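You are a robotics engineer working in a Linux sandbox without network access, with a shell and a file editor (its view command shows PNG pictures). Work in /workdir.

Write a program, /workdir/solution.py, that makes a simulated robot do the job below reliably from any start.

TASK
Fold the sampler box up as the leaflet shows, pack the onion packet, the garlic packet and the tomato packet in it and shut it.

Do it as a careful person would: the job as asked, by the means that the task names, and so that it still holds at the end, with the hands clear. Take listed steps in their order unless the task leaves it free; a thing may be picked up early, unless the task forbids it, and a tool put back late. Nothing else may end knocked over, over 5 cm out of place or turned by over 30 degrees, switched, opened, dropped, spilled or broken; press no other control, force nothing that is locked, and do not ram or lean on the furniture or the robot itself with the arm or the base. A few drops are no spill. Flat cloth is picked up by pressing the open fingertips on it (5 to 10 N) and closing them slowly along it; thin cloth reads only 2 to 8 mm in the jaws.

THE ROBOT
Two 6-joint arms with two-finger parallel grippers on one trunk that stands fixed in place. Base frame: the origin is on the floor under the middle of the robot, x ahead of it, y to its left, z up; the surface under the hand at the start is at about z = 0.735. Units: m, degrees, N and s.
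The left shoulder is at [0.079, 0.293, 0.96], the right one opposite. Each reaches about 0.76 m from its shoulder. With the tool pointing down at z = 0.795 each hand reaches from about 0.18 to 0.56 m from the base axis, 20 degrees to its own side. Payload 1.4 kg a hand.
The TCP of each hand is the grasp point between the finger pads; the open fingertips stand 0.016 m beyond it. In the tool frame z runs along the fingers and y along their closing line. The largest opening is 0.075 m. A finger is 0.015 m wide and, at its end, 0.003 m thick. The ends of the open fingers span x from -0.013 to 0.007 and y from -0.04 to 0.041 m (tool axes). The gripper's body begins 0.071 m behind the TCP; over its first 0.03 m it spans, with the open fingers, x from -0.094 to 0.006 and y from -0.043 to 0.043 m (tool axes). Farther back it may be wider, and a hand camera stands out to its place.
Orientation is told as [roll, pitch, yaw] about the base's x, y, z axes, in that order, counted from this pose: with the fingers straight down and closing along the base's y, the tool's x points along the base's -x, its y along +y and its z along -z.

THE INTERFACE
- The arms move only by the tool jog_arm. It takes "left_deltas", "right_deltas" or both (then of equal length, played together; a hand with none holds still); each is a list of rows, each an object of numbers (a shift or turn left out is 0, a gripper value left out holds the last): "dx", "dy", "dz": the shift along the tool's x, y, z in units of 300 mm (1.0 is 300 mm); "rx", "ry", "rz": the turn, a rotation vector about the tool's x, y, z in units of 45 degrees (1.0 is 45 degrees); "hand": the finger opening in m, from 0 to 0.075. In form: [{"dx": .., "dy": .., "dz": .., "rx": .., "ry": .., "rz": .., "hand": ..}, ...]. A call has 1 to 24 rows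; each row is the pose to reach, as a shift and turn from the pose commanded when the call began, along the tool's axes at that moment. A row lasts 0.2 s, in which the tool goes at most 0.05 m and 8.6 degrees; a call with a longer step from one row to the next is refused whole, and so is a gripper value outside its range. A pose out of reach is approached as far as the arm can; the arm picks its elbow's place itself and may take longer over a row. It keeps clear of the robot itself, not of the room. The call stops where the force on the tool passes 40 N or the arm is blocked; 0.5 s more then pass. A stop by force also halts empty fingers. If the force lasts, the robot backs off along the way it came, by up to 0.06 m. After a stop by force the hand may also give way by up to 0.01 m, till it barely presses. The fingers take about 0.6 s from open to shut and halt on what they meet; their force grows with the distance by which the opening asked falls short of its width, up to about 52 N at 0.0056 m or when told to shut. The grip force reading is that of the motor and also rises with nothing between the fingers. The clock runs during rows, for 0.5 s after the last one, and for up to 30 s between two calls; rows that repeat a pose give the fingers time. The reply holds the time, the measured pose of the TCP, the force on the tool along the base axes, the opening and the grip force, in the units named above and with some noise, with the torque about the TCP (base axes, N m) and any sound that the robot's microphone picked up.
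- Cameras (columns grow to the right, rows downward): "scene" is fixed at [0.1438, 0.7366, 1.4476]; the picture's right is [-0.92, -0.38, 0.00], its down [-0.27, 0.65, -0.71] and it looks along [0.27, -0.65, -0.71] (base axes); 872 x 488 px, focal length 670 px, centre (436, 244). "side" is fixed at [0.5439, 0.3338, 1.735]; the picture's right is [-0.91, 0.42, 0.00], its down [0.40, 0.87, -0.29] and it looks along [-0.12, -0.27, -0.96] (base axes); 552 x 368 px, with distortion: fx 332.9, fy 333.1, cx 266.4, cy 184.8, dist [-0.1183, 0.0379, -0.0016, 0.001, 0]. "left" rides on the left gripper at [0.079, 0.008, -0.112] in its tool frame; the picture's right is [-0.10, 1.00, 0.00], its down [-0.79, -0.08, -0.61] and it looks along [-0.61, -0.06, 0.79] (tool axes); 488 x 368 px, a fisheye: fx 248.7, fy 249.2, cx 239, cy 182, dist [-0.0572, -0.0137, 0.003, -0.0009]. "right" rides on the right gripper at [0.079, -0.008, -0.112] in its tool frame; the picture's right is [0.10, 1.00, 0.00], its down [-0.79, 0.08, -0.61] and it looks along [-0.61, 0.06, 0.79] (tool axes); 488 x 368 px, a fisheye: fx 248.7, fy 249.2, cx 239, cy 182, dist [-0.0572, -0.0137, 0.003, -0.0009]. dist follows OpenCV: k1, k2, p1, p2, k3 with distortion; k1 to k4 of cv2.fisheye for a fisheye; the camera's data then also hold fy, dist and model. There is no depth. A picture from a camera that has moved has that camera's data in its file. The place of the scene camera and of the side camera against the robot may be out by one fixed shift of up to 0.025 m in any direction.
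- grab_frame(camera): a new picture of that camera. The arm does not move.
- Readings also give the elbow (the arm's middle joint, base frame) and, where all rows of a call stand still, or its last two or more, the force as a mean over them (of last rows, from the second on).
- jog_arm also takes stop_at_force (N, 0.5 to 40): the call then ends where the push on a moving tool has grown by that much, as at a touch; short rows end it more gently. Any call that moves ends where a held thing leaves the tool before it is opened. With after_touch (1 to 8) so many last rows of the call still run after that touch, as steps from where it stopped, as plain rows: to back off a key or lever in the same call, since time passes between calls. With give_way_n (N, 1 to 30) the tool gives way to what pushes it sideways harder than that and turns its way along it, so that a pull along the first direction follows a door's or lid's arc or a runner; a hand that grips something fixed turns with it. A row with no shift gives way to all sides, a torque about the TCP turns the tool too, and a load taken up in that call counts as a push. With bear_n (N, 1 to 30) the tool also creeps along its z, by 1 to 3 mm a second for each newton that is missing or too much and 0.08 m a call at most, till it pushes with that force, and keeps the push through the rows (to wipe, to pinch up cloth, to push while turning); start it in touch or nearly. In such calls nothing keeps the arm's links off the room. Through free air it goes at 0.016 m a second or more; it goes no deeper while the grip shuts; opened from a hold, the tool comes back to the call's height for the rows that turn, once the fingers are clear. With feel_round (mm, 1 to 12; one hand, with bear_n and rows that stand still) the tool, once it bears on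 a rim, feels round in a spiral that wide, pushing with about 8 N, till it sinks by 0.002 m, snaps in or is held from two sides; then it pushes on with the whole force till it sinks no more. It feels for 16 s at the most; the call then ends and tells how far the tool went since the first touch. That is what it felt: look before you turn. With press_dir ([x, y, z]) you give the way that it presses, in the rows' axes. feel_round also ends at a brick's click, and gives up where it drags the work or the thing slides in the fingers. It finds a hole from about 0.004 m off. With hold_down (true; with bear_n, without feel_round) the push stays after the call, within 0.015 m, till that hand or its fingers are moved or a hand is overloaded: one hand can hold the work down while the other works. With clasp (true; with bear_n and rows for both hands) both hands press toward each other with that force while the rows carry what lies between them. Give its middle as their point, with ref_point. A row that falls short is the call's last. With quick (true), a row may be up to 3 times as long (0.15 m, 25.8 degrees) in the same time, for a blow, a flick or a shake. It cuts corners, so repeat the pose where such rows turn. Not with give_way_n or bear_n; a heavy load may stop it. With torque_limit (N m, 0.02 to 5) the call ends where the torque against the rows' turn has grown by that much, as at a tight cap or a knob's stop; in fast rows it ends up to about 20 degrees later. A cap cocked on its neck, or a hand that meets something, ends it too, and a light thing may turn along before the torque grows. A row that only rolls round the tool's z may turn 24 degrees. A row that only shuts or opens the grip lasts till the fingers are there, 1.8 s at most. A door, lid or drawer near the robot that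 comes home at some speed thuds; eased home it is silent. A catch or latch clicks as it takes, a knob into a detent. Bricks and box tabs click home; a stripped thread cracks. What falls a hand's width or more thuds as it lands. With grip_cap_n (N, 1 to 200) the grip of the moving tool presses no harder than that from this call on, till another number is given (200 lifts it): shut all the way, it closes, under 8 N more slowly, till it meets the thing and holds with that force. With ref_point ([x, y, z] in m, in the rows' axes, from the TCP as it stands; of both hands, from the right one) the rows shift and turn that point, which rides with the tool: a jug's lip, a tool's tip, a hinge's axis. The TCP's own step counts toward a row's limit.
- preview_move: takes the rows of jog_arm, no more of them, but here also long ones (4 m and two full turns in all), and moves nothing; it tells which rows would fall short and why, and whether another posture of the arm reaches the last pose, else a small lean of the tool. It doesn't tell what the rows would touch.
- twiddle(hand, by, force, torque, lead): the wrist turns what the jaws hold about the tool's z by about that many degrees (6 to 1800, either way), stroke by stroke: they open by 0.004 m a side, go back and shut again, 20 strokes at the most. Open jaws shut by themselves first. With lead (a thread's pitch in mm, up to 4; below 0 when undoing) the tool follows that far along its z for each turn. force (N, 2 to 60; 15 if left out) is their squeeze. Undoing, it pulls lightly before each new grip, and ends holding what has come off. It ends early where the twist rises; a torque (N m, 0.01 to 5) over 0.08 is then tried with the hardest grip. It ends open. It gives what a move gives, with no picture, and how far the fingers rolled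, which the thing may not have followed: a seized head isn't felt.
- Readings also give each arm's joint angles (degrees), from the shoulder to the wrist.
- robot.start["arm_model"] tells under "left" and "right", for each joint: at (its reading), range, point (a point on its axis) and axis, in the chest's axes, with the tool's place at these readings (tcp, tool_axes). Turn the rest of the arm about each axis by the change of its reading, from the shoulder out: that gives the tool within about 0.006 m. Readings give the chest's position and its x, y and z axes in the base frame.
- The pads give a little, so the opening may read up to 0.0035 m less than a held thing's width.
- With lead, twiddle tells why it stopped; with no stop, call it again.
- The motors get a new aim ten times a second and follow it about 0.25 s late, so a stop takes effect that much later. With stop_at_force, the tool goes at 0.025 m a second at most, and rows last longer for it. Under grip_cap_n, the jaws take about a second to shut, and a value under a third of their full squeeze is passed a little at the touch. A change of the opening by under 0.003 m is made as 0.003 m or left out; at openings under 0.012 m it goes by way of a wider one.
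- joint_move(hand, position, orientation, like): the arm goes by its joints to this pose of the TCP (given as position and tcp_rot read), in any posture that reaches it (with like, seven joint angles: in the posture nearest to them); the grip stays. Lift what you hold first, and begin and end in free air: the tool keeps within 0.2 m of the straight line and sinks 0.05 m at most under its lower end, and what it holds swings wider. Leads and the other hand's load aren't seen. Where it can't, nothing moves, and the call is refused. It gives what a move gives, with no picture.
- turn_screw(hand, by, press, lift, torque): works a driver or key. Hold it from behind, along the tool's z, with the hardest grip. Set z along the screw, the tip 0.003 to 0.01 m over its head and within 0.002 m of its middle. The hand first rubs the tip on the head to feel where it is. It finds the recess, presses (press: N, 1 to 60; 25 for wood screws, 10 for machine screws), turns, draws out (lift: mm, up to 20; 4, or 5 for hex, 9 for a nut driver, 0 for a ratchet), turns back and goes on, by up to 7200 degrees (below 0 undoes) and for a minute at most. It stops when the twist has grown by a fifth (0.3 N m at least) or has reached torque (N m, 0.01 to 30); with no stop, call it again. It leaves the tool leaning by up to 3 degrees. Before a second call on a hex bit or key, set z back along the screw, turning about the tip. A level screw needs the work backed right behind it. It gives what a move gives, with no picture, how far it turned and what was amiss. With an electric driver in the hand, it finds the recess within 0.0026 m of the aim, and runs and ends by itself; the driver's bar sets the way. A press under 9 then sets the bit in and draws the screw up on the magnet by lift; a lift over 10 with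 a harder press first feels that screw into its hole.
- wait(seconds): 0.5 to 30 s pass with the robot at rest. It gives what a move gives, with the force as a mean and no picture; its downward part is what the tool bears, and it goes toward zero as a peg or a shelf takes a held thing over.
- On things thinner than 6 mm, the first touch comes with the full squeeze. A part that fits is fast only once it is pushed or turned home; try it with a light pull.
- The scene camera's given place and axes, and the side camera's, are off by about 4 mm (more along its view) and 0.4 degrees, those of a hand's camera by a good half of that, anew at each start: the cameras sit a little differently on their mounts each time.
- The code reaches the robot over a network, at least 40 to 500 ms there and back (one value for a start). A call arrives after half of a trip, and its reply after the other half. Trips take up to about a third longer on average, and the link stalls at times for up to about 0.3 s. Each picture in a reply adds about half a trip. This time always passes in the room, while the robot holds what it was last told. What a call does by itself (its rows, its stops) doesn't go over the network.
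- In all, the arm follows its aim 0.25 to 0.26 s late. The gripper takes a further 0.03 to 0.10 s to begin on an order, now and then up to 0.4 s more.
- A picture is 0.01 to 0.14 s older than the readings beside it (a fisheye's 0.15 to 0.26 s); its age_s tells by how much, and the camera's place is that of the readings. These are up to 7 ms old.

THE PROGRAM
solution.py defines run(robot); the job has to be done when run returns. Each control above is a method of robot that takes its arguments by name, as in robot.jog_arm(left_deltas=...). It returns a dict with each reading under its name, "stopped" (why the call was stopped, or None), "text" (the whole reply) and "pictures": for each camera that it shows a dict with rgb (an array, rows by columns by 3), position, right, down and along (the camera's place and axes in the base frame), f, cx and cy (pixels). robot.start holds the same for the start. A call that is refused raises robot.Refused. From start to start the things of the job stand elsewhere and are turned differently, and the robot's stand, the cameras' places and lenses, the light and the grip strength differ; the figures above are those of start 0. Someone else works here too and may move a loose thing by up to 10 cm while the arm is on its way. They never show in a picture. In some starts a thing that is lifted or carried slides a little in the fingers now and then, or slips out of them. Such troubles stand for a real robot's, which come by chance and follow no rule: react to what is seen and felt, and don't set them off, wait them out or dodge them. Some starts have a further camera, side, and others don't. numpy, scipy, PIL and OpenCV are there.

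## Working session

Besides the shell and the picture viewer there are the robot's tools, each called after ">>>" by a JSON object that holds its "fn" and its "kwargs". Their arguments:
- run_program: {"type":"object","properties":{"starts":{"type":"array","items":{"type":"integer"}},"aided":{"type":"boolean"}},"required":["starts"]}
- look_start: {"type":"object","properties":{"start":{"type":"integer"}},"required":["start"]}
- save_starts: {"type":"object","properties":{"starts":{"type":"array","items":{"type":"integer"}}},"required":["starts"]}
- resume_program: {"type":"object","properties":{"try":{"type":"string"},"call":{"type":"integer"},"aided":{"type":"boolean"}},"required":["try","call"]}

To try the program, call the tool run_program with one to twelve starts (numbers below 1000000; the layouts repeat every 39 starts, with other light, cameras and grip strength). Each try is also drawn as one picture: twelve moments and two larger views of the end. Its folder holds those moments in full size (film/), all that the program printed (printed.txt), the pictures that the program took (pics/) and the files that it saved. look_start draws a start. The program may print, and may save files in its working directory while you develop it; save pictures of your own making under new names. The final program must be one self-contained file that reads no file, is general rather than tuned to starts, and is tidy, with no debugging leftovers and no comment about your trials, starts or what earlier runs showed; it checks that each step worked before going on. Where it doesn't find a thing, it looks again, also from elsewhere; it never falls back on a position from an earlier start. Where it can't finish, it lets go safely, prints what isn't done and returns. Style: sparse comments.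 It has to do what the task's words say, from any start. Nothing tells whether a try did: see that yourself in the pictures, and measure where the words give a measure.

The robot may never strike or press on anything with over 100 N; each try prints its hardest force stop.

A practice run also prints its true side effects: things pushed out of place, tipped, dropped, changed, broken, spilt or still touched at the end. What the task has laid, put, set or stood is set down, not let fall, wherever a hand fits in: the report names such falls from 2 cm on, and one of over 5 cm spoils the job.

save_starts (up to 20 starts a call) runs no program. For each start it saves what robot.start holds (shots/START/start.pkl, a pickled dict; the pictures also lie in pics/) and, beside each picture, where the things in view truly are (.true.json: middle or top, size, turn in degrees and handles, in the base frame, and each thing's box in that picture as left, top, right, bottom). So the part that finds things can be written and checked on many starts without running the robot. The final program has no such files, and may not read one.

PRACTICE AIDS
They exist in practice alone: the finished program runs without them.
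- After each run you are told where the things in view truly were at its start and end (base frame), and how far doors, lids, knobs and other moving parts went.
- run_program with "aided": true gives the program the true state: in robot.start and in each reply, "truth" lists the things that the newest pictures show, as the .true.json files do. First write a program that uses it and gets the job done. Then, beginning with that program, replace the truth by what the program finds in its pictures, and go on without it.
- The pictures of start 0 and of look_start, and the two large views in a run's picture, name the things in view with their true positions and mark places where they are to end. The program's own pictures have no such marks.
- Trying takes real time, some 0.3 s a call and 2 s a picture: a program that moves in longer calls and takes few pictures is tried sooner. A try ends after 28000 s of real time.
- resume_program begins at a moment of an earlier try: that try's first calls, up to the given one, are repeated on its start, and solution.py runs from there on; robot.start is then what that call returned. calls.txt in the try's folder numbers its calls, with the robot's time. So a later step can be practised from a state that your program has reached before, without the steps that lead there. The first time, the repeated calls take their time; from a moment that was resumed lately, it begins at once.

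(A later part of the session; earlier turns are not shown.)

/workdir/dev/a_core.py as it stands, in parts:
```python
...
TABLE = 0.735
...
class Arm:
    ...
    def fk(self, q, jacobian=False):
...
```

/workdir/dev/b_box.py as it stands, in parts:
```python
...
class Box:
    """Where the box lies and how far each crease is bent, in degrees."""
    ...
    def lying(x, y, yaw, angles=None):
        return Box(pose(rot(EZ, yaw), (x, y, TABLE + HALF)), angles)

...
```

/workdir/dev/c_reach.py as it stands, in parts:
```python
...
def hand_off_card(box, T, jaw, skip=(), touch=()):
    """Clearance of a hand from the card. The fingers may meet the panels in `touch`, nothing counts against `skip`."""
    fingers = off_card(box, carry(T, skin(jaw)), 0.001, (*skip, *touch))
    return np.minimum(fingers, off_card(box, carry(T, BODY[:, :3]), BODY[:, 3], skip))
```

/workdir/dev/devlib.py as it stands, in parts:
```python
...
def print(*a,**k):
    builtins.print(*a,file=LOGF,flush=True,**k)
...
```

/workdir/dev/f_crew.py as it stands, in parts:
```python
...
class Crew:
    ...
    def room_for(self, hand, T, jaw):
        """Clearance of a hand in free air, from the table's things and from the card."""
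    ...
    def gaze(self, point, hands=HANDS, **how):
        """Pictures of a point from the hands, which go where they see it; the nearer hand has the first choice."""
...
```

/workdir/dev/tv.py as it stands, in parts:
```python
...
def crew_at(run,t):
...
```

>>> {"fn": "run_program", "kwargs": {"starts": [0,2,4,14,26,28], "aided": true}}

```text
start 0: the program ran to its end; ended at 822 s after 622 calls; force stops 0; side effects: none; picture: runs/074_start0/film.png
truly, at the start (base frame, m): sampler box middle [0.281, 0.179, 0.736], turned -93.0 degrees; onion packet middle [0.278, -0.117, 0.751], turned 18.0 degrees; sampler box inside top [0.283, 0.179, 0.738], turned -93.0 degrees; garlic packet middle [0.36, -0.085, 0.751], turned 21.0 degrees; tomato packet middle [0.442, -0.053, 0.751], turned 24.0 degrees; sampler box back wall middle [0.374, 0.174, 0.736], turned to -0.0 degrees (shut 90.0, open 0.0); packet tray middle [0.36, -0.085, 0.74], turned -69.0 degrees; sampler box left back ear middle [0.38, 0.293, 0.736], turned to 0.0 degrees (shut 90.0, open 0.0); sampler box lid middle [0.461, 0.169, 0.736], turned to -0.0 degrees (shut 90.0, open 0.0); sampler box left side middle [0.288, 0.299, 0.736], turned to 0.0 degrees (shut 90.0, open 0.0); sampler box right back ear middle [0.366, 0.054, 0.736], turned to 0.0 degrees (shut 90.0, open 0.0); sampler box left lid wing middle [0.47, 0.278, 0.736], turned to 0.0 degrees (shut 90.0, open 0.0); sampler box right side middle [0.274, 0.059, 0.736], turned to 0.0 degrees (shut 90.0, open 0.0); sampler box front wall middle [0.188, 0.184, 0.736], turned to -0.0 degrees (shut 90.0, open 0.0); sampler box right lid wing middle [0.458, 0.059, 0.736], turned to 0.0 degrees (shut 90.0, open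 0.0); sampler box wall top middle [0.161, 0.186, 0.736], turned to -0.0 degrees (shut 90.0, open 0.0)
truly, at the end (base frame, m): sampler box middle [0.382, 0.316, 0.737], turned 179.0 degrees; onion packet middle [0.278, -0.117, 0.751], turned 18.0 degrees; sampler box inside top [0.382, 0.314, 0.738], turned 179.0 degrees; garlic packet middle [0.36, -0.085, 0.751], turned 21.0 degrees; tomato packet middle [0.442, -0.053, 0.751], turned 24.0 degrees; sampler box right side middle [0.282, 0.317, 0.76], turned to 80.5 degrees (shut 90.0, open 0.0); sampler box right front ear middle [0.309, 0.394, 0.764], turned to 67.8 degrees (shut 90.0, open 0.0); sampler box right back ear middle [0.281, 0.225, 0.76], turned to -0.3 degrees (shut 90.0, open 0.0); sampler box front wall middle [0.383, 0.409, 0.737], turned to 0.2 degrees (shut 90.0, open 0.0); sampler box wall top middle [0.383, 0.436, 0.737], turned to -0.0 degrees (shut 90.0, open 0.0); sampler box right lid wing middle [0.27, 0.134, 0.737], turned to 0.5 degrees (shut 90.0, open 0.0); sampler box back wall middle [0.381, 0.223, 0.737], turned to -0.0 degrees (shut 90.0, open 0.0); sampler box inner wall middle [0.384, 0.462, 0.737], turned to -0.0 degrees (shut 90.0, open 0.0); sampler box left side middle [0.484, 0.315, 0.76], turned to 77.7 degrees (shut 90.0, open 0.0); sampler box left front ear middle [0.485, 0.41, 0.759], turned to -1.0 degrees (shut 90.0, open 0.0); sampler box lid middle [0.38, 0.136, 0.737], turned to 0.0 degrees (shut 90.0, open 0.0)
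truly, parts that move: sampler box back wall turns from 90 (shut) to 0 (open) degrees: -0 at the start, -1 to 0.2 on the way, -0 at the end; sampler box left back ear turns from 90 (shut) to 0 (open) degrees: 0 at the start, -2.4 to 0.3 on the way, -1 at the end; sampler box lid turns from 90 (shut) to 0 (open) degrees: -0 at the start, -0.1 to 0.8 on the way, 0 at the end; sampler box left side turns from 90 (shut) to 0 (open) degrees: 0 at the start, 0 to 136.2 on the way, 77.7 at the end; sampler box right back ear turns from 90 (shut) to 0 (open) degrees: 0 at the start, -7.3 to 0.1 on the way, -0.3 at the end; sampler box left lid wing turns from 90 (shut) to 0 (open) degrees: 0 at the start, 0 to 0.1 on the way, 0.1 at the end; sampler box right side turns from 90 (shut) to 0 (open) degrees: 0 at the start, 0 to 139.6 on the way, 80.5 at the end; sampler box front wall turns from 90 (shut) to 0 (open) degrees: -0 at the start, -0 to 0.3 on the way, 0.2 at the end

start 2: the program ran to its end; ended at 1853 s after 963 calls; force stops 0; side effects: none; picture: runs/074_start2/film.png
truly, at the start (base frame, m): sampler box middle [0.478, 0.22, 0.736], turned -34.0 degrees; onion packet middle [0.33, -0.139, 0.751], turned -74.0 degrees; sampler box inside top [0.479, 0.222, 0.738], turned -34.0 degrees; garlic packet middle [0.359, -0.222, 0.751], turned -71.0 degrees; tomato packet middle [0.388, -0.305, 0.751], turned -68.0 degrees; packet tray middle [0.359, -0.222, 0.74], turned -161.0 degrees; sampler box inner wall middle [0.397, 0.099, 0.736], turned to 0.0 degrees (shut 90.0, open 0.0); sampler box left front ear middle [0.325, 0.208, 0.736], turned to -0.0 degrees (shut 90.0, open 0.0); sampler box wall top middle [0.411, 0.121,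 0.736], turned to -0.0 degrees (shut 90.0, open 0.0); sampler box front wall middle [0.426, 0.143, 0.736], turned to -0.0 degrees (shut 90.0, open 0.0); sampler box left side middle [0.378, 0.287, 0.736], turned to 0.0 degrees (shut 90.0, open 0.0); sampler box right front ear middle [0.525, 0.075, 0.736], turned to -0.0 degrees (shut 90.0, open 0.0); sampler box right side middle [0.578, 0.153, 0.736], turned to 0.0 degrees (shut 90.0, open 0.0); sampler box left back ear middle [0.429, 0.363, 0.736], turned to 0.0 degrees (shut 90.0, open 0.0); sampler box back wall middle [0.529, 0.297, 0.736], turned to -0.0 degrees (shut 90.0, open 0.0); sampler box right back ear middle [0.629, 0.23, 0.736], turned to 0.0 degrees (shut 90.0, open 0.0)
truly, at the end (base frame, m): sampler box middle [0.383, 0.07, 0.736], turned -8.0 degrees; sampler box inside top [0.383, 0.072, 0.738], turned -8.0 degrees; packet tray middle [0.359, -0.223, 0.74], turned -161.0 degrees; sampler box left back ear middle [0.322, 0.145, 0.76], turned to 90.1 degrees (shut 90.0, open 0.0); sampler box back wall middle [0.392, 0.14, 0.76], turned to 87.5 degrees (shut 90.0, open 0.0); sampler box left lid wing middle [0.293, 0.087, 0.764], turned to 93.4 degrees (shut 90.0, open 0.0); sampler box left side middle [0.287, 0.083, 0.76], turned to 89.7 degrees (shut 90.0, open 0.0); sampler box lid middle [0.384, 0.077, 0.781], turned to 94.4 degrees (shut 90.0, open 0.0); sampler box wall top middle [0.374, 0.005, 0.784], turned to 89.2 degrees (shut 90.0, open 0.0); sampler box right side middle [0.478, 0.057, 0.76], turned to 89.7 degrees (shut 90.0, open 0.0); sampler box front wall middle [0.374, 0.001, 0.76], turned to 89.4 degrees (shut 90.0, open 0.0); sampler box inner wall middle [0.374, 0.009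, 0.761], turned to 90.0 degrees (shut 90.0, open 0.0)
truly, parts that move: sampler box inner wall turns from 90 (shut) to 0 (open) degrees: 0 at the start, -7 to 109.4 on the way, 90 at the end; sampler box left front ear turns from 90 (shut) to 0 (open) degrees: -0 at the start, -21.8 to 123.4 on the way, 89.6 at the end; sampler box wall top turns from 90 (shut) to 0 (open) degrees: -0 at the start, -0.4 to 113.5 on the way, 89.2 at the end; sampler box front wall turns from 90 (shut) to 0 (open) degrees: -0 at the start, -3.5 to 92.9 on the way, 89.4 at the end; sampler box left side turns from 90 (shut) to 0 (open) degrees: 0 at the start, 0 to 146.2 on the way, 89.7 at the end; sampler box right front ear turns from 90 (shut) to 0 (open) degrees: -0 at the start, -6.5 to 125.7 on the way, 89.6 at the end; sampler box right side turns from 90 (shut) to 0 (open) degrees: 0 at the start, 0 to 139.1 on the way, 89.7 at the end; sampler box left back ear turns from 90 (shut) to 0 (open) degrees: 0 at the start, -22.1 to 162.3 on the way, 90.1 at the end

start 4: the program ran to its end; ended at 1588 s after 1016 calls; force stops 0; side effects: none; picture: runs/074_start4/film.png
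truly, at the start (base frame, m): sampler box middle [0.376, 0.166, 0.736], turned -103.0 degrees; onion packet middle [0.359, -0.12, 0.751], turned -35.0 degrees; sampler box inside top [0.378, 0.166, 0.738], turned -103.0 degrees; garlic packet middle [0.433, -0.167, 0.751], turned -32.0 degrees; tomato packet middle [0.508, -0.213, 0.751], turned -29.0 degrees; sampler box right front ear middle [0.257, 0.07, 0.736], turned to -0.0 degrees (shut 90.0, open 0.0); sampler box right side middle [0.349, 0.049, 0.736], turned to 0.0 degrees (shut 90.0, open 0.0); sampler box front wall middle [0.286, 0.187, 0.736], turned to -0.0 degrees (shut 90.0, open 0.0); packet tray middle [0.433, -0.167, 0.74], turned -122.0 degrees; sampler box wall top middle [0.259, 0.193, 0.736], turned to -0.0 degrees (shut 90.0, open 0.0); sampler box inner wall middle [0.234, 0.199, 0.736], turned to -0.0 degrees (shut 90.0, open 0.0); sampler box right back ear middle [0.439, 0.029, 0.736], turned to 0.0 degrees (shut 90.0, open 0.0); sampler box back wall middle [0.467, 0.146, 0.736], turned to -0.0 degrees (shut 90.0, open 0.0); sampler box left front ear middle [0.31, 0.304, 0.736], turned to -0.0 degrees (shut 90.0, open 0.0); sampler box left side middle [0.403, 0.284, 0.736], turned to 0.0 degrees (shut 90.0, open 0.0); sampler box left back ear middle [0.493, 0.263, 0.736], turned to 0.0 degrees (shut 90.0, open 0.0)
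truly, at the end (base frame, m): sampler box inside top [0.405, 0.09, 0.738], turned 7.0 degrees; sampler box back wall middle [0.397, 0.158, 0.76], turned to 87.5 degrees (shut 90.0, open 0.0); packet tray middle [0.434, -0.168, 0.74], turned -122.0 degrees; sampler box lid middle [0.404, 0.095, 0.78], turned to 95.4 degrees (shut 90.0, open 0.0); sampler box left lid wing middle [0.314, 0.082, 0.762], turned to 93.5 degrees (shut 90.0, open 0.0); sampler box left side middle [0.309, 0.076, 0.76], turned to 89.7 degrees (shut 90.0, open 0.0); sampler box right side middle [0.501, 0.1, 0.76], turned to 89.7 degrees (shut 90.0, open 0.0); sampler box wall top middle [0.413, 0.022, 0.784], turned to 87.8 degrees (shut 90.0, open 0.0); sampler box inner wall middle [0.413, 0.026, 0.761], turned to 91.4 degrees (shut 90.0, open 0.0); sampler box front wall middle [0.414, 0.019, 0.76], turned to 89.4 degrees (shut 90.0, open 0.0)
truly, parts that move: sampler box right front ear turns from 90 (shut) to 0 (open) degrees: -0 at the start, -8.5 to 123.7 on the way, 89.6 at the end; sampler box right side turns from 90 (shut) to 0 (open) degrees: 0 at the start, 0 to 140.3 on the way, 89.7 at the end; sampler box front wall turns from 90 (shut) to 0 (open) degrees: -0 at the start, -0.7 to 91.9 on the way, 89.4 at the end; sampler box wall top turns from 90 (shut) to 0 (open) degrees: -0 at the start, -0.5 to 113.1 on the way, 87.8 at the end; sampler box inner wall turns from 90 (shut) to 0 (open) degrees: -0 at the start, -0.1 to 109.9 on the way, 91.4 at the end; sampler box right back ear turns from 90 (shut) to 0 (open) degrees: 0 at the start, -8.8 to 166.8 on the way, 89.6 at the end; sampler box back wall turns from 90 (shut) to 0 (open) degrees: -0 at the start, -4.1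 to 90.6 on the way, 87.5 at the end; sampler box left front ear turns from 90 (shut) to 0 (open) degrees: -0 at the start, -7.8 to 124.3 on the way, 89.6 at the end

start 14: the program ran to its end; ended at 1255 s after 856 calls; force stops 1, the hardest at 40 N; side effects: none; picture: runs/074_start14/film.png
truly, at the start (base frame, m): sampler box middle [0.346, 0.069, 0.736], turned 9.0 degrees; onion packet middle [0.443, -0.171, 0.751], turned -114.0 degrees; sampler box inside top [0.346, 0.07, 0.738], turned 9.0 degrees; garlic packet middle [0.412, -0.254, 0.751], turned -111.0 degrees; tomato packet middle [0.381, -0.336, 0.751], turned -108.0 degrees; sampler box left side middle [0.228, 0.049, 0.736], turned to 0.0 degrees (shut 90.0, open 0.0); sampler box left front ear middle [0.243, -0.044, 0.736], turned to -0.0 degrees (shut 90.0, open 0.0); sampler box front wall middle [0.361, -0.023, 0.736], turned to -0.0 degrees (shut 90.0, open 0.0); sampler box left back ear middle [0.213, 0.14, 0.736], turned to 0.0 degrees (shut 90.0, open 0.0); packet tray middle [0.412, -0.254, 0.74], turned 159.0 degrees; sampler box wall top middle [0.366, -0.049, 0.736], turned to -0.0 degrees (shut 90.0, open 0.0); sampler box back wall middle [0.331, 0.16, 0.736], turned to -0.0 degrees (shut 90.0, open 0.0); sampler box inner wall middle [0.37, -0.075, 0.736], turned to 0.0 degrees (shut 90.0, open 0.0); sampler box right side middle [0.465, 0.088, 0.736], turned to 0.0 degrees (shut 90.0, open 0.0); sampler box left lid wing middle [0.208, 0.232, 0.736], turned to 0.0 degrees (shut 90.0, open 0.0); sampler box right front ear middle [0.48, -0.005, 0.736], turned to -0.0 degrees (shut 90.0, open 0.0)
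truly, at the end (base frame, m): sampler box middle [0.35, 0.14, 0.736], turned -18.0 degrees; sampler box inside top [0.351, 0.142, 0.738], turned -18.0 degrees; sampler box back wall middle [0.372, 0.207, 0.76], turned to 87.5 degrees (shut 90.0, open 0.0); packet tray middle [0.411, -0.255, 0.74], turned 160.0 degrees; sampler box left lid wing middle [0.266, 0.173, 0.763], turned to 96.9 degrees (shut 90.0, open 0.0); sampler box left side middle [0.258, 0.17, 0.76], turned to 89.7 degrees (shut 90.0, open 0.0); sampler box lid middle [0.352, 0.147, 0.78], turned to 95.4 degrees (shut 90.0, open 0.0); sampler box wall top middle [0.33, 0.077, 0.783], turned to 90.9 degrees (shut 90.0, open 0.0); sampler box inner wall middle [0.331, 0.081, 0.76], turned to 88.3 degrees (shut 90.0, open 0.0); sampler box right lid wing middle [0.439, 0.117, 0.762], turned to 90.9 degrees (shut 90.0, open 0.0); sampler box front wall middle [0.329, 0.074, 0.76], turned to 89.4 degrees (shut 90.0, open 0.0); sampler box right side middle [0.442, 0.11, 0.76], turned to 89.7 degrees (shut 90.0, open 0.0)
truly, parts that move: sampler box left side turns from 90 (shut) to 0 (open) degrees: 0 at the start, 0 to 139.4 on the way, 89.7 at the end; sampler box left front ear turns from 90 (shut) to 0 (open) degrees: -0 at the start, -6.8 to 123.9 on the way, 89.6 at the end; sampler box front wall turns from 90 (shut) to 0 (open) degrees: -0 at the start, -4.4 to 94.3 on the way, 89.4 at the end; sampler box left back ear turns from 90 (shut) to 0 (open) degrees: 0 at the start, -7 to 163.9 on the way, 89.5 at the end; sampler box wall top turns from 90 (shut) to 0 (open) degrees: -0 at the start, -0.1 to 115.8 on the way, 90.9 at the end; sampler box back wall turns from 90 (shut) to 0 (open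) degrees: -0 at the start, -3.1 to 90.6 on the way, 87.5 at the end; sampler box inner wall turns from 90 (shut) to 0 (open) degrees: 0 at the start, -10.4 to 109.7 on the way, 88.3 at the end; sampler box right side turns from 90 (shut) to 0 (open) degrees: 0 at the start, 0 to 138.1 on the way, 89.7 at the end

start 26: the program ran to its end; ended at 1785 s after 1049 calls; force stops 0; side effects: none; picture: runs/074_start26/film.png
truly, at the start (base frame, m): sampler box middle [0.332, 0.078, 0.736], turned -137.0 degrees; onion packet middle [0.453, -0.453, 0.751], turned 104.0 degrees; sampler box inside top [0.333, 0.077, 0.738], turned -137.0 degrees; garlic packet middle [0.428, -0.368, 0.751], turned 107.0 degrees; tomato packet middle [0.403, -0.284, 0.751], turned 110.0 degrees; sampler box right side middle [0.244, -0.004, 0.736], turned to 0.0 degrees (shut 90.0, open 0.0); sampler box right back ear middle [0.306, -0.071, 0.736], turned to 0.0 degrees (shut 90.0, open 0.0); sampler box right front ear middle [0.18, 0.066, 0.736], turned to -0.0 degrees (shut 90.0, open 0.0); sampler box back wall middle [0.395, 0.01, 0.736], turned to -0.0 degrees (shut 90.0, open 0.0); packet tray middle [0.428, -0.368, 0.74], turned 17.0 degrees; sampler box right lid wing middle [0.376, -0.131, 0.736], turned to 0.0 degrees (shut 90.0, open 0.0); sampler box front wall middle [0.269, 0.146, 0.736], turned to -0.0 degrees (shut 90.0, open 0.0); sampler box lid middle [0.454, -0.055, 0.736], turned to -0.0 degrees (shut 90.0, open 0.0); sampler box wall top middle [0.251, 0.166, 0.736], turned to -0.0 degrees (shut 90.0, open 0.0); sampler box inner wall middle [0.233, 0.185, 0.736], turned to 0.0 degrees (shut 90.0, open 0.0); sampler box left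 side middle [0.421, 0.159, 0.736], turned to 0.0 degrees (shut 90.0, open 0.0)
truly, at the end (base frame, m): sampler box inside top [0.314, 0.067, 0.738], turned -143.0 degrees; packet tray middle [0.428, -0.368, 0.74], turned 17.0 degrees; sampler box wall top middle [0.273, 0.121, 0.784], turned to 87.9 degrees (shut 90.0, open 0.0); sampler box front wall middle [0.271, 0.124, 0.76], turned to 89.4 degrees (shut 90.0, open 0.0); sampler box inner wall middle [0.275, 0.118, 0.761], turned to 91.2 degrees (shut 90.0, open 0.0); sampler box lid flap middle [0.278, 0.115, 0.758], turned to 84.4 degrees (shut 90.0, open 0.0); sampler box left side middle [0.39, 0.127, 0.76], turned to 89.7 degrees (shut 90.0, open 0.0); sampler box left lid wing middle [0.389, 0.12, 0.763], turned to 91.9 degrees (shut 90.0, open 0.0); sampler box lid middle [0.317, 0.063, 0.78], turned to 95.2 degrees (shut 90.0, open 0.0); sampler box right back ear middle [0.296, -0.026, 0.76], turned to 89.6 degrees (shut 90.0, open 0.0); sampler box right lid wing middle [0.244, 0.011, 0.763], turned to 96.3 degrees (shut 90.0, open 0.0); sampler box back wall middle [0.355, 0.013, 0.76], turned to 87.5 degrees (shut 90.0, open 0.0); sampler box right side middle [0.235, 0.011, 0.76], turned to 89.7 degrees (shut 90.0, open 0.0)
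truly, parts that move: sampler box right side turns from 90 (shut) to 0 (open) degrees: 0 at the start, 0 to 139.1 on the way, 89.7 at the end; sampler box right back ear turns from 90 (shut) to 0 (open) degrees: 0 at the start, -6.7 to 162.1 on the way, 89.6 at the end; sampler box right front ear turns from 90 (shut) to 0 (open) degrees: -0 at the start, -6.6 to 123.7 on the way, 89.6 at the end; sampler box back wall turns from 90 (shut) to 0 (open) degrees: -0 at the start, -1.7 to 90.6 on the way, 87.5 at the end; sampler box right lid wing turns from 90 (shut) to 0 (open) degrees: 0 at the start, 0 to 170.4 on the way, 96.3 at the end; sampler box front wall turns from 90 (shut) to 0 (open) degrees: -0 at the start, -4.1 to 90.5 on the way, 89.4 at the end; sampler box lid turns from 90 (shut) to 0 (open) degrees: -0 at the start, -1 to 95.2 on the way, 95.2 at the end; sampler box wall top turns from 90 (shut) to 0 (open) degrees: -0 at the start, -0.4 to 109.6 on the way, 87.9 at the end

start 28: the program ran to its end; ended at 1328 s after 828 calls; force stops 0; side effects: sampler on the floor; picture: runs/074_start28/film.png
truly, at the start (base frame, m): sampler box middle [0.464, 0.077, 0.736], turned -81.0 degrees; onion packet middle [0.678, -0.231, 0.751], turned -116.0 degrees; sampler box inside top [0.465, 0.078, 0.738], turned -81.0 degrees; garlic packet middle [0.644, -0.312, 0.751], turned -113.0 degrees; tomato packet middle [0.61, -0.393, 0.751], turned -110.0 degrees; sampler box inner wall middle [0.319, 0.054, 0.736], turned to -0.0 degrees (shut 90.0, open 0.0); sampler box wall top middle [0.345, 0.058, 0.736], turned to -0.0 degrees (shut 90.0, open 0.0); sampler box front wall middle [0.372, 0.062, 0.736], turned to -0.0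 degrees (shut 90.0, open 0.0); sampler box right front ear middle [0.389, -0.056, 0.736], turned to -0.0 degrees (shut 90.0, open 0.0); sampler box left front ear middle [0.35, 0.18, 0.736], turned to -0.0 degrees (shut 90.0, open 0.0); sampler box right side middle [0.483, -0.041, 0.736], turned to 0.0 degrees (shut 90.0, open 0.0); sampler box left side middle [0.444, 0.196, 0.736], turned to 0.0 degrees (shut 90.0, open 0.0); sampler box back wall middle [0.555, 0.093, 0.736], turned to -0.0 degrees (shut 90.0, open 0.0); sampler box right back ear middle [0.574, -0.026, 0.736], turned to 0.0 degrees (shut 90.0, open 0.0); sampler box left back ear middle [0.535, 0.211, 0.736], turned to 0.0 degrees (shut 90.0, open 0.0); sampler box lid middle [0.641, 0.107, 0.736], turned to -0.0 degrees (shut 90.0, open 0.0)
truly, at the end (base frame, m): sampler box middle [0.26, 0.161, 0.043], turned -47.0 degrees; onion packet middle [0.678, -0.231, 0.751], turned -116.0 degrees; sampler box inside top [0.262, 0.163, 0.043], turned -47.0 degrees; garlic packet middle [0.644, -0.312, 0.751], turned -113.0 degrees; tomato packet middle [0.61, -0.393, 0.751], turned -110.0 degrees; packet tray middle [0.644, -0.312, 0.74], turned 157.0 degrees
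truly, parts that move: sampler box inner wall turns from 90 (shut) to 0 (open) degrees: -0 at the start, -6.5 to 109.4 on the way, 89.1 at the end; sampler box wall top turns from 90 (shut) to 0 (open) degrees: -0 at the start, -0.4 to 136.5 on the way, 90.1 at the end; sampler box front wall turns from 90 (shut) to 0 (open) degrees: -0 at the start, -1.8 to 90 on the way, 89.4 at the end; sampler box right front ear turns from 90 (shut) to 0 (open) degrees: -0 at the start, -2.8 to 123.9 on the way, 89.6 at the end; sampler box left front ear turns from 90 (shut) to 0 (open) degrees: -0 at the start, -6.3 to 124.7 on the way, 89.6 at the end; sampler box right side turns from 90 (shut) to 0 (open) degrees: 0 at the start, 0 to 136.6 on the way, 89.9 at the end; sampler box left side turns from 90 (shut) to 0 (open) degrees: 0 at the start, 0 to 138.9 on the way, 89.6 at the end; sampler box back wall turns from 90 (shut) to 0 (open) degrees: -0 at the start, -3.3 to 89.9 on the way, 37.1 at the end
```

```bash
cd /workdir/runs; echo 0; cut -c1-170 074_start0/log.txt; echo 28; cut -c1-170 074_start28/log.txt | tail -42
```

```text
0
  seen onion 302,8,5 true 296,12,5 111 0
  seen garlic 268,88,5 true 260,93,5 114 0
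  seen tomato 234,170,5 true 223,173,5 117 0
mark 0 t 53.3
> right side left z -4,-21,-98 x 1,-98,21 hold None err -10,1,0 t 57.7 cpu 0.2
  = RS13/12 | off:  | 284,187,-94 err -11,1,0 tilt 0 cpu 1.4
> right side left z -4,-21,-98 x 1,-98,21 hold None err -12,2,0 t 82.6 cpu 0.2
  = RS32/31 | off:  | 285,190,-94 err -10,2,0 tilt 0 cpu 1.4
> right side left z -4,-21,-98 x 1,-98,21 hold None err -10,3,0 t 106.8 cpu 0.3
  = RS81/80 | off:  | 286,191,-94 err -11,3,0 tilt 0 cpu 1.3
> left side left z 4,0,-100 x 0,-100,0 hold None err -12,5,0 t 138.6 cpu 0.2
  = LS9/8 | off:  | 286,193,-94 err -12,5,0 tilt 0 cpu 1.3
> left side left z 4,0,-100 x 0,-100,0 hold None err -12,5,-1 t 163.8 cpu 0.2
  = LS29/29 | off:  | 286,191,-94 err -12,5,-1 tilt 0 cpu 1.3
> left side left z 4,0,-100 x 0,-100,0 hold None err -12,5,-1 t 187.8 cpu 0.2
  = LS78/78 | off:  | 286,192,-95 err -11,5,0 tilt 0 cpu 1.4
mark 1 t 212.8
> left side left z 7,0,-100 x 0,-100,0 hold None err -11,5,0 t 232.2 cpu 0.2
  =  | off:  | 395,342,-180 err -12,7,0 tilt 0 cpu 0.5
  slid 9 380,350,-180 -> 383,349,-180
> right front ear left z -15,-17,-97 x -3,98,-17 hold 60,215,2 err -14,12,0 t 263.8 cpu 0.2
  = RS81/81 RF1/68 | off:  | 396,342,-180 err -13,6,0 tilt 0 cpu 2.0
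> right front ear left z -16,-17,-97 x -2,98,-17 hold 60,215,4 err -13,12,0 t 303.2 cpu 0.2
! the left hand missed its grip LS78? RS81 LB-1? LF-1? RF68 B-1 t 313.6
  = RS80/81 RF3/68 | off:  | 394,338,-180 err -12,5,0 tilt 0 cpu 1.9
  share 0.75 2 378,346,-180 394,338,-180
> right front ear left z -14,34,-93 x 10,94,33 hold 60,215,2 err -16,8,0 t 344.9 cpu 0.2
! the left hand missed its grip LS78? RS81 LB-1? LF-1? RF68 t 355.2
  = RS80/81 RF3/68 | off:  | 394,337,-180 err -13,5,0 tilt 0 cpu 1.7
  share 0.75 2 378,345,-180 394,337,-180
> right front ear left z -14,34,-93 x 11,94,33 hold 60,215,2 err -16,8,0 t 383.5 cpu 0.2
! the left hand missed its grip LS78? RS81 LB-1? LF-1? RF68 t 393.6
  = RS80/81 RF3/68 | off:  | 390,331,180 err -12,6,0 tilt 0 cpu 1.7
> right front ear left z -17,-17,-97 x 2,98,-18 hold 60,215,2 err -14,11,0 t 427.3 cpu 0.2
! the left hand missed its grip LS78? RS81 LB-1? LF-1? RF68 t 438.1
  = RS80/81 RF2/68 | off:  | 390,331,180 err -12,5,0 tilt 0 cpu 1.7
> right front ear left z -17,-17,-97 x 1,98,-18 hold 60,215,4 err -13,11,0 t 465.9 cpu 0.2
! the left hand missed its grip LS78? RS81 LB-1? LF-1? RF68 t 476.0
  = RS81/81 RF2/68 | off:  | 387,326,180 err -12,5,0 tilt 0 cpu 2.0
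> right front ear left z -13,34,-93 x 9,94,33 hold 60,215,2 err -15,8,0 t 507.7 cpu 0.2
! the left hand missed its grip LS78? RS81 LB-1? LF-1? RF68 t 517.9
  = RS81/81 RF2/68 | off:  | 387,324,180 err -13,5,0 tilt 0 cpu 1.9
  share 0.75 2 371,333,180 387,324,180
> right front ear left z -13,34,-93 x 9,94,33 hold 60,215,4 err -16,9,0 t 546.8 cpu 0.2
! the left hand missed its grip LS78? RS81 LB-1? LF-1? RF68 t 557.2
  = RS81/81 RF2/68 | off:  | 384,319,180 err -13,5,0 tilt 0 cpu 1.8
> right front ear left z -16,-17,-97 x 1,98,-18 hold 60,215,2 err -14,10,0 t 586.5 cpu 0.3
! the left hand missed its grip LS78? RS80 LB-1? LF-1? RF68 t 596.8
  = RS81/80 RF2/68 | off:  | 384,318,180 err -13,5,0 tilt 0 cpu 1.9
> right front ear left z -17,-17,-97 x 0,98,-18 hold 60,215,4 err -15,10,0 t 628.7 cpu 0.3
! the left hand missed its grip LS78? RS80 LB-1? LF-1? RF68 t 639.1
  = RS81/80 RF2/68 | off:  | 383,317,180 err -13,5,0 tilt 0 cpu 1.9
  share 0.75 2 367,326,180 383,317,180
> right front ear left z -13,34,-93 x 8,94,33 hold 60,215,2 err -16,9,0 t 668.0 cpu 0.2
! the left hand missed its grip LS78? RS80 LB-1? LF-1? RF68 t 678.1
  = RS82/80 RF2/68 | off:  | 383,317,179 err -13,4,1 tilt 0 cpu 1.8
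> right front ear left z -15,-17,-97 x 1,98,-18 hold 60,215,2 err -14,10,1 t 709.8 cpu 0.2
! the left hand missed its grip LS78? RS80 LB-1? LF-1? RF68 t 720.2
  = RS81/80 RF1/68 | off:  | 382,316,179 err -12,5,0 tilt 0 cpu 1.9
  share 0.74 2 367,325,179 382,316,179
> right front ear left z -14,34,-93 x 7,94,33 hold 60,215,2 err -15,9,0 t 752.3 cpu 0.2
! the left hand missed its grip LS78? RS80 LB-1? LF-1? RF68 t 762.6
  = RS81/80 RF2/68 | off:  | 382,316,179 err -13,6,0 tilt 0 cpu 1.9
> right front ear left z -16,-17,-97 x 0,98,-18 hold 60,215,2 err -14,11,0 t 792.3 cpu 0.3
! the left hand missed its grip LS78? RS80 LB-1? LF-1? RF68 t 802.5
  = RS81/80 RF2/68 | off:  | 382,316,179 err -13,5,0 tilt 0 cpu 1.9
ain(robot)
         ~~~~^^^^^^^
  File "solution.py", line 2092, in main
    chain(Job(robot))
    ~~~~~^^^^^^^^^^^^
  File "solution.py", line 2089, in chain
    step();mark(crew,str(i))
    ~~~~^^
  File "solution.py", line 1876, in fold_ears
    self.bend({name: 60 if 'front' in name else back for name in names}, lambda name: ear_task(self.box, name, 135 if 'front' in name else 170),
    ~~~~~~~~~^^^^^^^^^^^^^^^^^^^^^^^^^^^^^^^^^^^^^^^^^^^^^^^^^^^^^^^^^^^^^^^^^^^^^^^^^^^^^^^^^^^^^^^^^^^^^^^^^^^^^^^^^^^^^^^^^^^^^^^^^^^^^^^^^^^
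              lambda name: {PANELS[name].parent: (65, 95), **self.upward(name)}, 3 * len(names) + 2)
              ^^^^^^^^^^^^^^^^^^^^^^^^^^^^^^^^^^^^^^^^^^^^^^^^^^^^^^^^^^^^^^^^^^^^^^^^^^^^^^^^^^^^^^
  File "solution.py", line 1864, in bend
    raise Trouble('the %s will not stay folded' % min(lack()))
<run_path>.Trouble: the left back ear will not stay folded

28
> lid right z -25,-30,-92 x 72,-70,3 hold -20,-15,4 err -1,0,0 t 1183.2 cpu 0.2
  = B42/43 L1/1 | off:  | 417,-1,-162 err -1,-4,0 tilt 0 cpu 3.2
mark 6 t 1212.7
  seen onion -178,297,5 true -164,296,5 44 0
  share 0.68 2 425,-10,-161 423,-9,-160
> left side left z -5,42,-90 x -2,-91,-42 hold None err 2,-1,-1 t 1228.9 cpu 0.2
  =  | off: P63/57 | 424,-60,-125 err 0,0,-1 tilt 0 cpu 0.5
  slid 9 415,-55,-126 -> 424,-60,-126
  share 0.20 6 429,-62,-132 320,55,-139
  share 0.62 6 318,60,-139 320,55,-139
  =  | off:  | 320,55,-139 err -2,5,0 tilt 0 cpu 0.9
  seen onion -78,457,5 true -83,451,5 23 0
  seen onion -78,457,5 true -83,451,5 23 0
> left side left z 1,0,-100 x 0,-100,0 hold None err -2,1,0 t 1280.2 cpu 0.2
  =  | off:  | 414,-20,-109 err 1,0,1 tilt 0 cpu 0.5
  slid 9 415,-10,-108 -> 415,-20,-108
  share 0.20 6 448,-50,-111 250,167,-51
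  share 0.09 6 574,-182,-146 250,167,-51
  share 0.06 4 488,-136,-112 260,161,-47
  share 0.16 4 730,-289,-136 260,161,-47
  share 0.05 4 385,-9,-89 260,161,-47
  share 0.03 4 110,-218,-131 260,161,-47
Traceback (most recent call last):
  File "solution.py", line 2018, in run
    try: main(robot)
         ~~~~^^^^^^^
  File "solution.py", line 2092, in main
    chain(Job(robot))
    ~~~~~^^^^^^^^^^^^
  File "solution.py", line 2089, in chain
    step();mark(crew,str(i))
    ~~~~^^
  File "solution.py", line 1967, in pack
    self.measure({})
    ~~~~~~~~~~~~^^^^
  File "solution.py", line 2062, in measure
    n=len(CAMS);before=crew.box;t0=time.process_time();_measure(crew,spans,*a,**k);b=crew.box
                                                       ~~~~~~~~^^^^^^^^^^^^^^^^^^^
  File "solution.py", line 1729, in measure
    raise Trouble('the box is not to be made out')
<run_path>.Trouble: the box is not to be made out
```

```bash
cd /workdir/dev; cat tl.py ev.py ev3.py pk.py; python3 tl.py ../runs/074_start28 1236 1275 B,L 0,0 | cut -c1-200
```

```text
import pickle,sys,numpy as np
from scipy.spatial.transform import Rotation as R
s,LOG,C=pickle.load(open(sys.argv[1]+'/log.pkl','rb'))[:3]
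SH={'left side':'LS','right side':'RS','left back ear':'LB','right back ear':'RB','left front ear':'LF','right front ear':'RF','front wall':'F','wall top':'T','inner wall':'I','back wall':'B','lid':'L','left lid wing':'LW','right lid wing':'RW','lid flap':'P'}
t0,t1=float(sys.argv[2]),float(sys.argv[3]);show=sys.argv[4].split(',') if len(sys.argv)>4 else [];TT={};I=lambda v:','.join(str(int(round(x))) for x in v)
off=np.array([float(x) for x in sys.argv[5].split(',')]+[0])/1e3 if len(sys.argv)>5 else 0
for e in LOG:
    r=e['r'];T={t['name']:t for t in r.get('truth',[])};TT.update(T);b=TT.get('sampler box')
    if t0<=r['t']<=t1:
        Rb=R.from_euler('z',b['yaw'],degrees=True).as_matrix();o=[]
        for h,a in e['arms'].items():
            tip=lambda T:T[:3,3]+T[:3,2]*.016
            o.append('| %s %s j%.1f g%.0f e%s F%s'%(h[0],I((tip(a['tool'])-off-[*b['centre'][:2],.735])@Rb*1e3),r[h+'_opening']*1e3,r[h+'_grip_force'],I((tip(a['tool'])-tip(a['goal']))@Rb*1e3),I(np.array(r[h+'_force'])@Rb)))
        print(r['t'],I(np.array(b['centre'])*1e3),round(b['yaw']),round(b['tilt']),*['%s%.0f%s'%(v,TT['sampler box '+k]['now'],'?'*('sampler box '+k not in T)) for k,v in SH.items() if v in show and 'sampler box '+k in TT],*o,*[l for l in r['text'].splitlines() if 'heard' in l])
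from off import *
import copy
SHORT={'left side':'LS','right side':'RS','left back ear':'LB','right back ear':'RB','left front ear':'LF','right front ear':'RF','front wall':'F','wall top':'T','inner wall':'I','back wall':'B','lid':'L','left lid wing':'LW','right lid wing':'RW','lid flap':'P'}
def cases(run,pick):
    d='/workdir/runs/'+run;st,LOG,CAMS,M=pickle.load(open(d+'/log.pkl','rb'))
    fs=[f for f in sorted(glob.glob(d+'/pics/*.png'),key=lambda f:int(os.path.basename(f).split('_')[0])) if not os.path.basename(f).startswith('000_')][-len(CAMS):]
    arms={h:Arm(h,st) for h in HANDS}
    for m in M:
        if not pick(m): continue
        cams=[]
        for i in m['cams']:
            c=CAMS[i];cam=Camera(loadpic(fs[i]),arms.get(c['name']));cam.links=c['links'];cam.T=c['T'].copy()
            if c['mount'] is not None: cam.mount=c['mount']
            cams.append(cam)
        yield m,cams,Box.lying(*m['place'],m['angles']),truebox(m['truth']) if m['truth'] else None
if __name__=='__main__':
    for run in sys.argv[1:]:
        for m,cams,box,tb in cases(run,lambda m:set(m['spans'])&{'back wall','front wall','lid flap'} or not run.startswith('064')):
            print(run,m['t'],' '.join('%s%.0f>%.0f/%.0f'%(SHORT[k],box.angles[k],m['got'][k],tb.angles[k]) for k in (['front wall','wall top','inner wall'] if 'front wall' in m['spans'] else ['back wall','lid','lid flap'])))
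from ev import *
for m,cams,box,tb in cases(sys.argv[1],lambda m:abs(m['t']-float(sys.argv[2]))<.1):
    b=fit(cams,box.bent(tb.angles),reaches=(24,16,10,6,4,3))[0]
    n=sys.argv[3]
    print([(a,[round(x) for x in support(cams,b.bent({n:a}),MOVED_BY[n],2)]) for a in range(30,90,4)])
    sheet([draw(c,b) for c in cams],3)
    break
import sys,glob,os,pickle
# pk.py RUN name t... -> files nearest after the times
d=sys.argv[1];C=pickle.load(open(d+'/log.pkl','rb'))[2];fs=[f for f in sorted(glob.glob(d+'/pics/*.png'),key=lambda f:int(os.path.basename(f).split('_')[0])) if not os.path.basename(f).startswith('000_')]
for t in sys.argv[3:]:
    print(min([(abs(c['t']-float(t)),f) for f,c in zip(fs,C) if c['name']==sys.argv[2]])[1])
1236.9 425,-10,743 -161 4 B37 L-0 | l 96,7,20 j2.4 g27 e-2,0,1 F-1,1,4 | r 224,259,218 j74.9 g0 e1,-2,-6 F-3,2,2
1238.7 425,-10,743 -161 4 B37 L-0 | l 96,7,20 j2.4 g28 e-2,0,1 F0,0,4 | r 224,260,218 j74.9 g0 e1,-2,-6 F-4,1,1
1243.4 424,-60,742 -125 3 B37 L-0 | l 98,7,23 j2.4 g28 e1,-1,4 F-5,-11,1 | r 292,50,218 j74.9 g0 e0,-3,-6 F-2,3,1
1246.7 424,-60,736 -125 0 B37 L-1 | l 97,8,49 j40.3 g0 e0,0,-5 F0,-1,-4 | r 292,50,218 j74.9 g0 e0,-3,-6 F-3,3,1
1248.0 424,-60,736 -125 0 B37 L-1 | l 98,9,87 j40.3 g0 e1,2,-2 F-1,-2,-2 | r 293,50,218 j74.9 g0 e0,-3,-6 F-2,3,1
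1253.0 424,-60,736 -125 0 B37 L-1 | l -34,-223,155 j75.0 g0 e2,1,0 F2,4,1 | r 21,-18,145 j74.9 g0 e0,0,-9 F9,-3,-2
1258.9 455,-84,760 -127 20 B35 L-1 | l -237,-371,225 j75.0 g0 e1,2,1 F4,-1,-3 | r -11,264,79 j74.9 g0 e2,-3,-11 F8,-7,0
1264.2 320,55,736 -139 0 B46 L0 | l 14,-61,154 j75.0 g0 e0,1,0 F-1,-1,1 | r 18,152,139 j74.9 g0 e1,-1,-15 F-9,2,1
1271.0 319,55,736 -139 0 B42 L0 | l -165,-220,223 j75.0 g0 e1,0,-1 F5,-2,-3 | r -4,396,153 j74.9 g0 e-1,-2,-8 F5,-4,0
1272.9 319,55,736 -139 0 B42 L0 | l -166,-219,223 j75.0 g0 e0,1,-1 F6,-2,-2 | r -4,397,153 j74.9 g0 e-2,-2,-8 F4,-3,0
```

View /workdir/runs/074_start28/film.png

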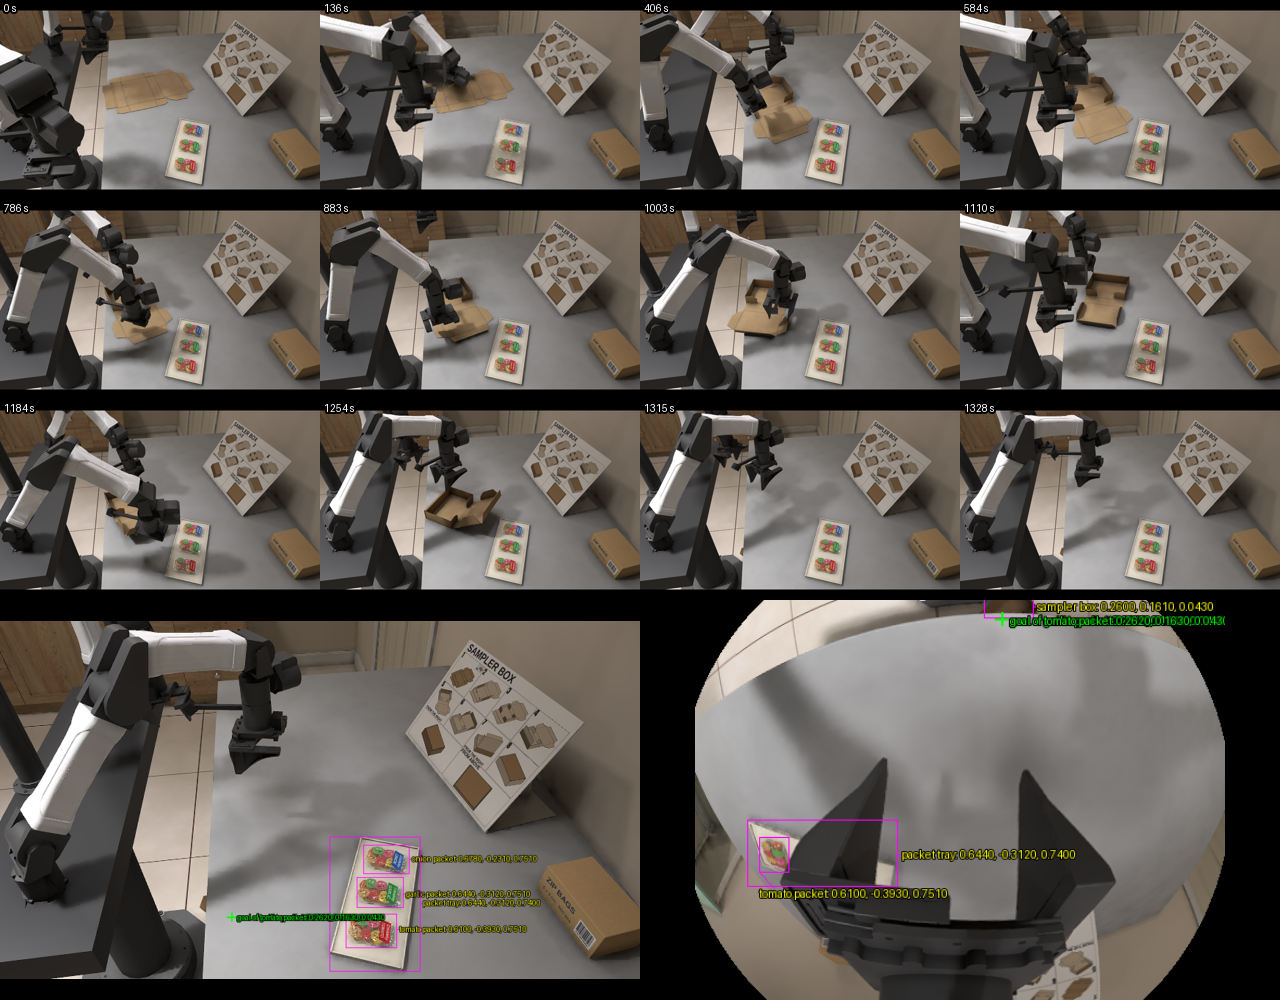

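```bash
cd /workdir/dev; cat c_reach.py; cat > t19.py <<'E'
from tv import *
import time
np.set_printoptions(precision=3)
c,LOG=crew_at('074_start28',1253.0)
c.box=Box.lying(.424,-.06,-126,c.box.angles)
print(c.box.angles)
c.rig.allowed=lambda **k:True
def fol(d):
    for h,v in d.items():
        a=c.arms[h];T=a.fk(np.array([q for q,_,_ in v])+a.offset)
        print(h,'room',c.room_for(h,T,.075),'card',hand_off_card(c.box,T,.075),'z',T[:,2,3]-TABLE)
c.rig.follow=fol;c.rig.picture=lambda h:0
c.gaze(np.mean([p[:3,3] for p in c.packets.values()],0),['right'])
E
python3 t19.py
```

```text
# ---------------------------------------------------------------- reach and clearance

WRIST = mm(-43.7, 0, -166.5)
BODY = np.array([(-18, 22, -88, 28), (-18, -22, -88, 28), (-70, 22, -88, 30), (-70, -22, -88, 30), (-44, 0, -118, 36),
                 (-44, 0, -160, 38), (8, 0, -128, 16), (34, 0, -126, 15), (58, 0, -124, 15), (85, 0, -122, 23)]) / 1000
ARM_RADII = np.array([45, 45, 50, 42, 42, 42, 47, 45, 44]) / 1000
STAND_FRONT, STAND_TOP = 0.162, 0.9


@lru_cache(maxsize=256)
def skin(jaw, finger=0):
    """Points on one finger (1 or -1, by its side in y) or on both, in tool axes."""
    z = np.r_[16:-14:-2.0, -14:-67:-4.0]
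    back, thick = np.interp(z, [-60, -42, 16], [-94, -55, -6]), np.interp(z, [-65, -15, 16], [25, 8, 3])
    return np.vstack([np.c_[7 + (back - 7) * u, s * (500 * jaw + thick * v), z]
                      for s in ([finger] if finger else [-1, 1]) for u, v in ((0, 0), (0, 1), (0.5, 1), (1, 1), (1, 0))]) / 1000


def balls(jaw):
    """The hand as spheres: centres in tool axes, and radii."""
    finger = np.array([(0, 2, 8, 9), (-8, 3, -9, 16), (-19, 7, -33, 24), (-16, 12, -58, 24), (-58, 12, -56, 27)]) / 1000
    return np.vstack([BODY, finger + [0, jaw / 2, 0, 0], finger * [1, -1, 1, 1] - [0, jaw / 2, 0, 0]])


def posture(arm, T):
    """Closed-form joint angles for tool poses T[..., 4, 4], the degrees to spare, and sphere centres along the arm."""
    side = 1 if arm.name == 'right' else -1
    X, Z, W = T[..., :3, 0], T[..., :3, 2], T[..., :3, 3] + T[..., :3, :3] @ WRIST
    foot = np.array([*arm.points[0, :2], arm.points[1, 2]])
    azimuth = np.arctan2(W[..., 1] - foot[1], W[..., 0] - foot[0])
    u = np.stack([np.cos(azimuth), np.sin(azimuth), 0 * azimuth], -1)

    def towards(angle):
        return u * np.sin(angle)[..., None] + EZ * np.cos(angle)[..., None]
    pitch = np.arctan2((Z * u).sum(-1), Z[..., 2]) % (2 * np.pi)
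    swing = np.arccos(np.clip(side * (Z * np.cross(EZ, u)).sum(-1), -1, 1))
    n = towards(pitch - np.pi / 2)
    roll = side * np.arctan2(-(np.cross(n, X) * Z).sum(-1), -(n * X).sum(-1))
    S, K = foot + 0.02 * u, W - 0.0739 * towards(pitch)
    r, h = ((K - S) * u).sum(-1), (K - S)[..., 2]
    a, b = 0.264, 0.2522
    cos = (r * r + h * h - a * a - b * b) / (2 * a * b)
    bend = np.arccos(np.clip(cos, -1, 1))
    lift = np.arctan2(r, h) - np.arctan2(b * np.sin(bend), a + b * np.cos(bend))
    elbow = bend + np.radians(13.76)
    q = np.stack([side * azimuth, lift, elbow, pitch - lift - elbow, swing, roll], -1)
    spare = np.degrees(np.minimum(q - arm.limits[:, 0], arm.limits[:, 1] - q).min(-1))
    spare = np.minimum(spare, np.degrees(bend) - 22 - 100 * np.maximum(cos - 1, 0))
    spare = np.minimum(spare, 68 - np.abs(np.degrees(swing) - 90))
    E = S + a * towards(lift)
    chain = [S + (E - S) * k / 3 for k in (1, 2, 3)] + [E + (K - E) * k / 4 for k in (1, 2, 3, 4)] + [W, W + 0.05 * n]
    return q, spare, np.stack(chain, -2)


def limb(arm, T, jaw):
    """Degrees to spare, and spheres (x, y, z, radius) that cover the arm and its hand, for poses T[..., 4, 4]."""
    _, spare, chain = posture(arm, T)
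    hand = balls(jaw)
    centres = np.concatenate([chain, carry(T, hand[:, :3])], -2)
    radii = np.broadcast_to(np.r_[ARM_RADII, hand[:, 3]], centres.shape[:-1])
    stand = (np.maximum(centres[..., 0] - STAND_FRONT, centres[..., 2] - STAND_TOP) - radii)[..., 6:].min(-1)
    return np.minimum(spare, 4 + 800 * stand), np.concatenate([centres, radii[..., None]], -1)


def exerting(arm, T, wrench, jaw):
    """What it costs an arm to exert wrenches at poses T[..., 4, 4], and its spheres as they stand and as commanded."""
    q, (spare, spheres) = posture(arm, T)[0], limb(arm, T, jaw)
    yielding, share = arm.bearable(q, wrench)
    left, asked = limb(arm, arm.fk(q + yielding), jaw)
    cramped = np.maximum(0.3 - np.linalg.norm(T[..., :2, 3] - arm.points[0, :2], axis=-1), 0) * np.linalg.norm(wrench, axis=-1) / 2
    cost = np.maximum(1 - spare / 25, 0) ** 2 + 2 * (1 - share) + cramped ** 2
    return np.where((spare > 4) & (left > 3), cost, np.inf), np.stack([spheres, asked], -3)


def apart(A, B):
    """Least distance between two sets of spheres."""
    a, b = A[..., :3], B[..., :3]
    square = (a * a).sum(-1)[..., :, None] + (b * b).sum(-1)[..., None, :] - 2 * a @ np.swapaxes(b, -1, -2)
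    return (np.sqrt(np.maximum(square, 0)) - A[..., :, None, 3] - B[..., None, :, 3]).min((-1, -2))


def off_card(box, P, radii=0, skip=()):
    """Least distance of points P[..., n, 3] from the box's panels."""
    best = np.full(P.shape[:-2], 1.0)
    for name in NAMES:
        if name not in skip:
            F = box.frames[name]
            local = (P - F[:3, 3]) @ F[:3, :3]
            d = np.hypot(np.maximum(PANELS[name].outside(local), 0), local[..., 2]) - HALF - radii
            best = np.minimum(best, d.min(-1))
    return best


def hand_off_card(box, T, jaw, skip=(), touch=()):
    """Clearance of a hand from the card. The fingers may meet the panels in `touch`, nothing counts against `skip`."""
    fingers = off_card(box, carry(T, skin(jaw)), 0.001, (*skip, *touch))
    return np.minimum(fingers, off_card(box, carry(T, BODY[:, :3]), BODY[:, 3], skip))
{'front wall': 90, 'wall top': 90, 'inner wall': 90, 'back wall': np.float64(42.20849555325006), 'lid': np.float64(1.193441083052694), 'lid flap': np.float64(63.0603849920698), 'left side': np.float64(89.64052312924933), 'left front ear': 90, 'left back ear': np.float64(94.55440975181682), 'left lid wing': np.float64(94.0519722449465), 'right side': np.float64(86.63044884655828), 'right front ear': 90, 'right back ear': np.float64(91.76677734143553), 'right lid wing': np.float64(94.75472967784088)}
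left room [0.047 0.046 0.045 0.044 0.042 0.041 0.04  0.04  0.038 0.035 0.031 0.027 0.022 0.018 0.015 0.013] card [0.134 0.138 0.144 0.153 0.154 0.157 0.162 0.166 0.17  0.176 0.186 0.198 0.212 0.225 0.237 0.245] z [0.175 0.182 0.191 0.201 0.21  0.218 0.225 0.229 0.229 0.23  0.231 0.233 0.235 0.237 0.239 0.24 ]
right room [0.012 0.011 0.01  0.009 0.008 0.007 0.006 0.005 0.008 0.012 0.017 0.022 0.022 0.023 0.022 0.022] card [0.11  0.103 0.095 0.088 0.086 0.089 0.093 0.098 0.091 0.084 0.069 0.046 0.03  0.036 0.049 0.058] z [0.178 0.189 0.204 0.219 0.234 0.248 0.259 0.266 0.259 0.248 0.235 0.221 0.206 0.193 0.183 0.176]
```

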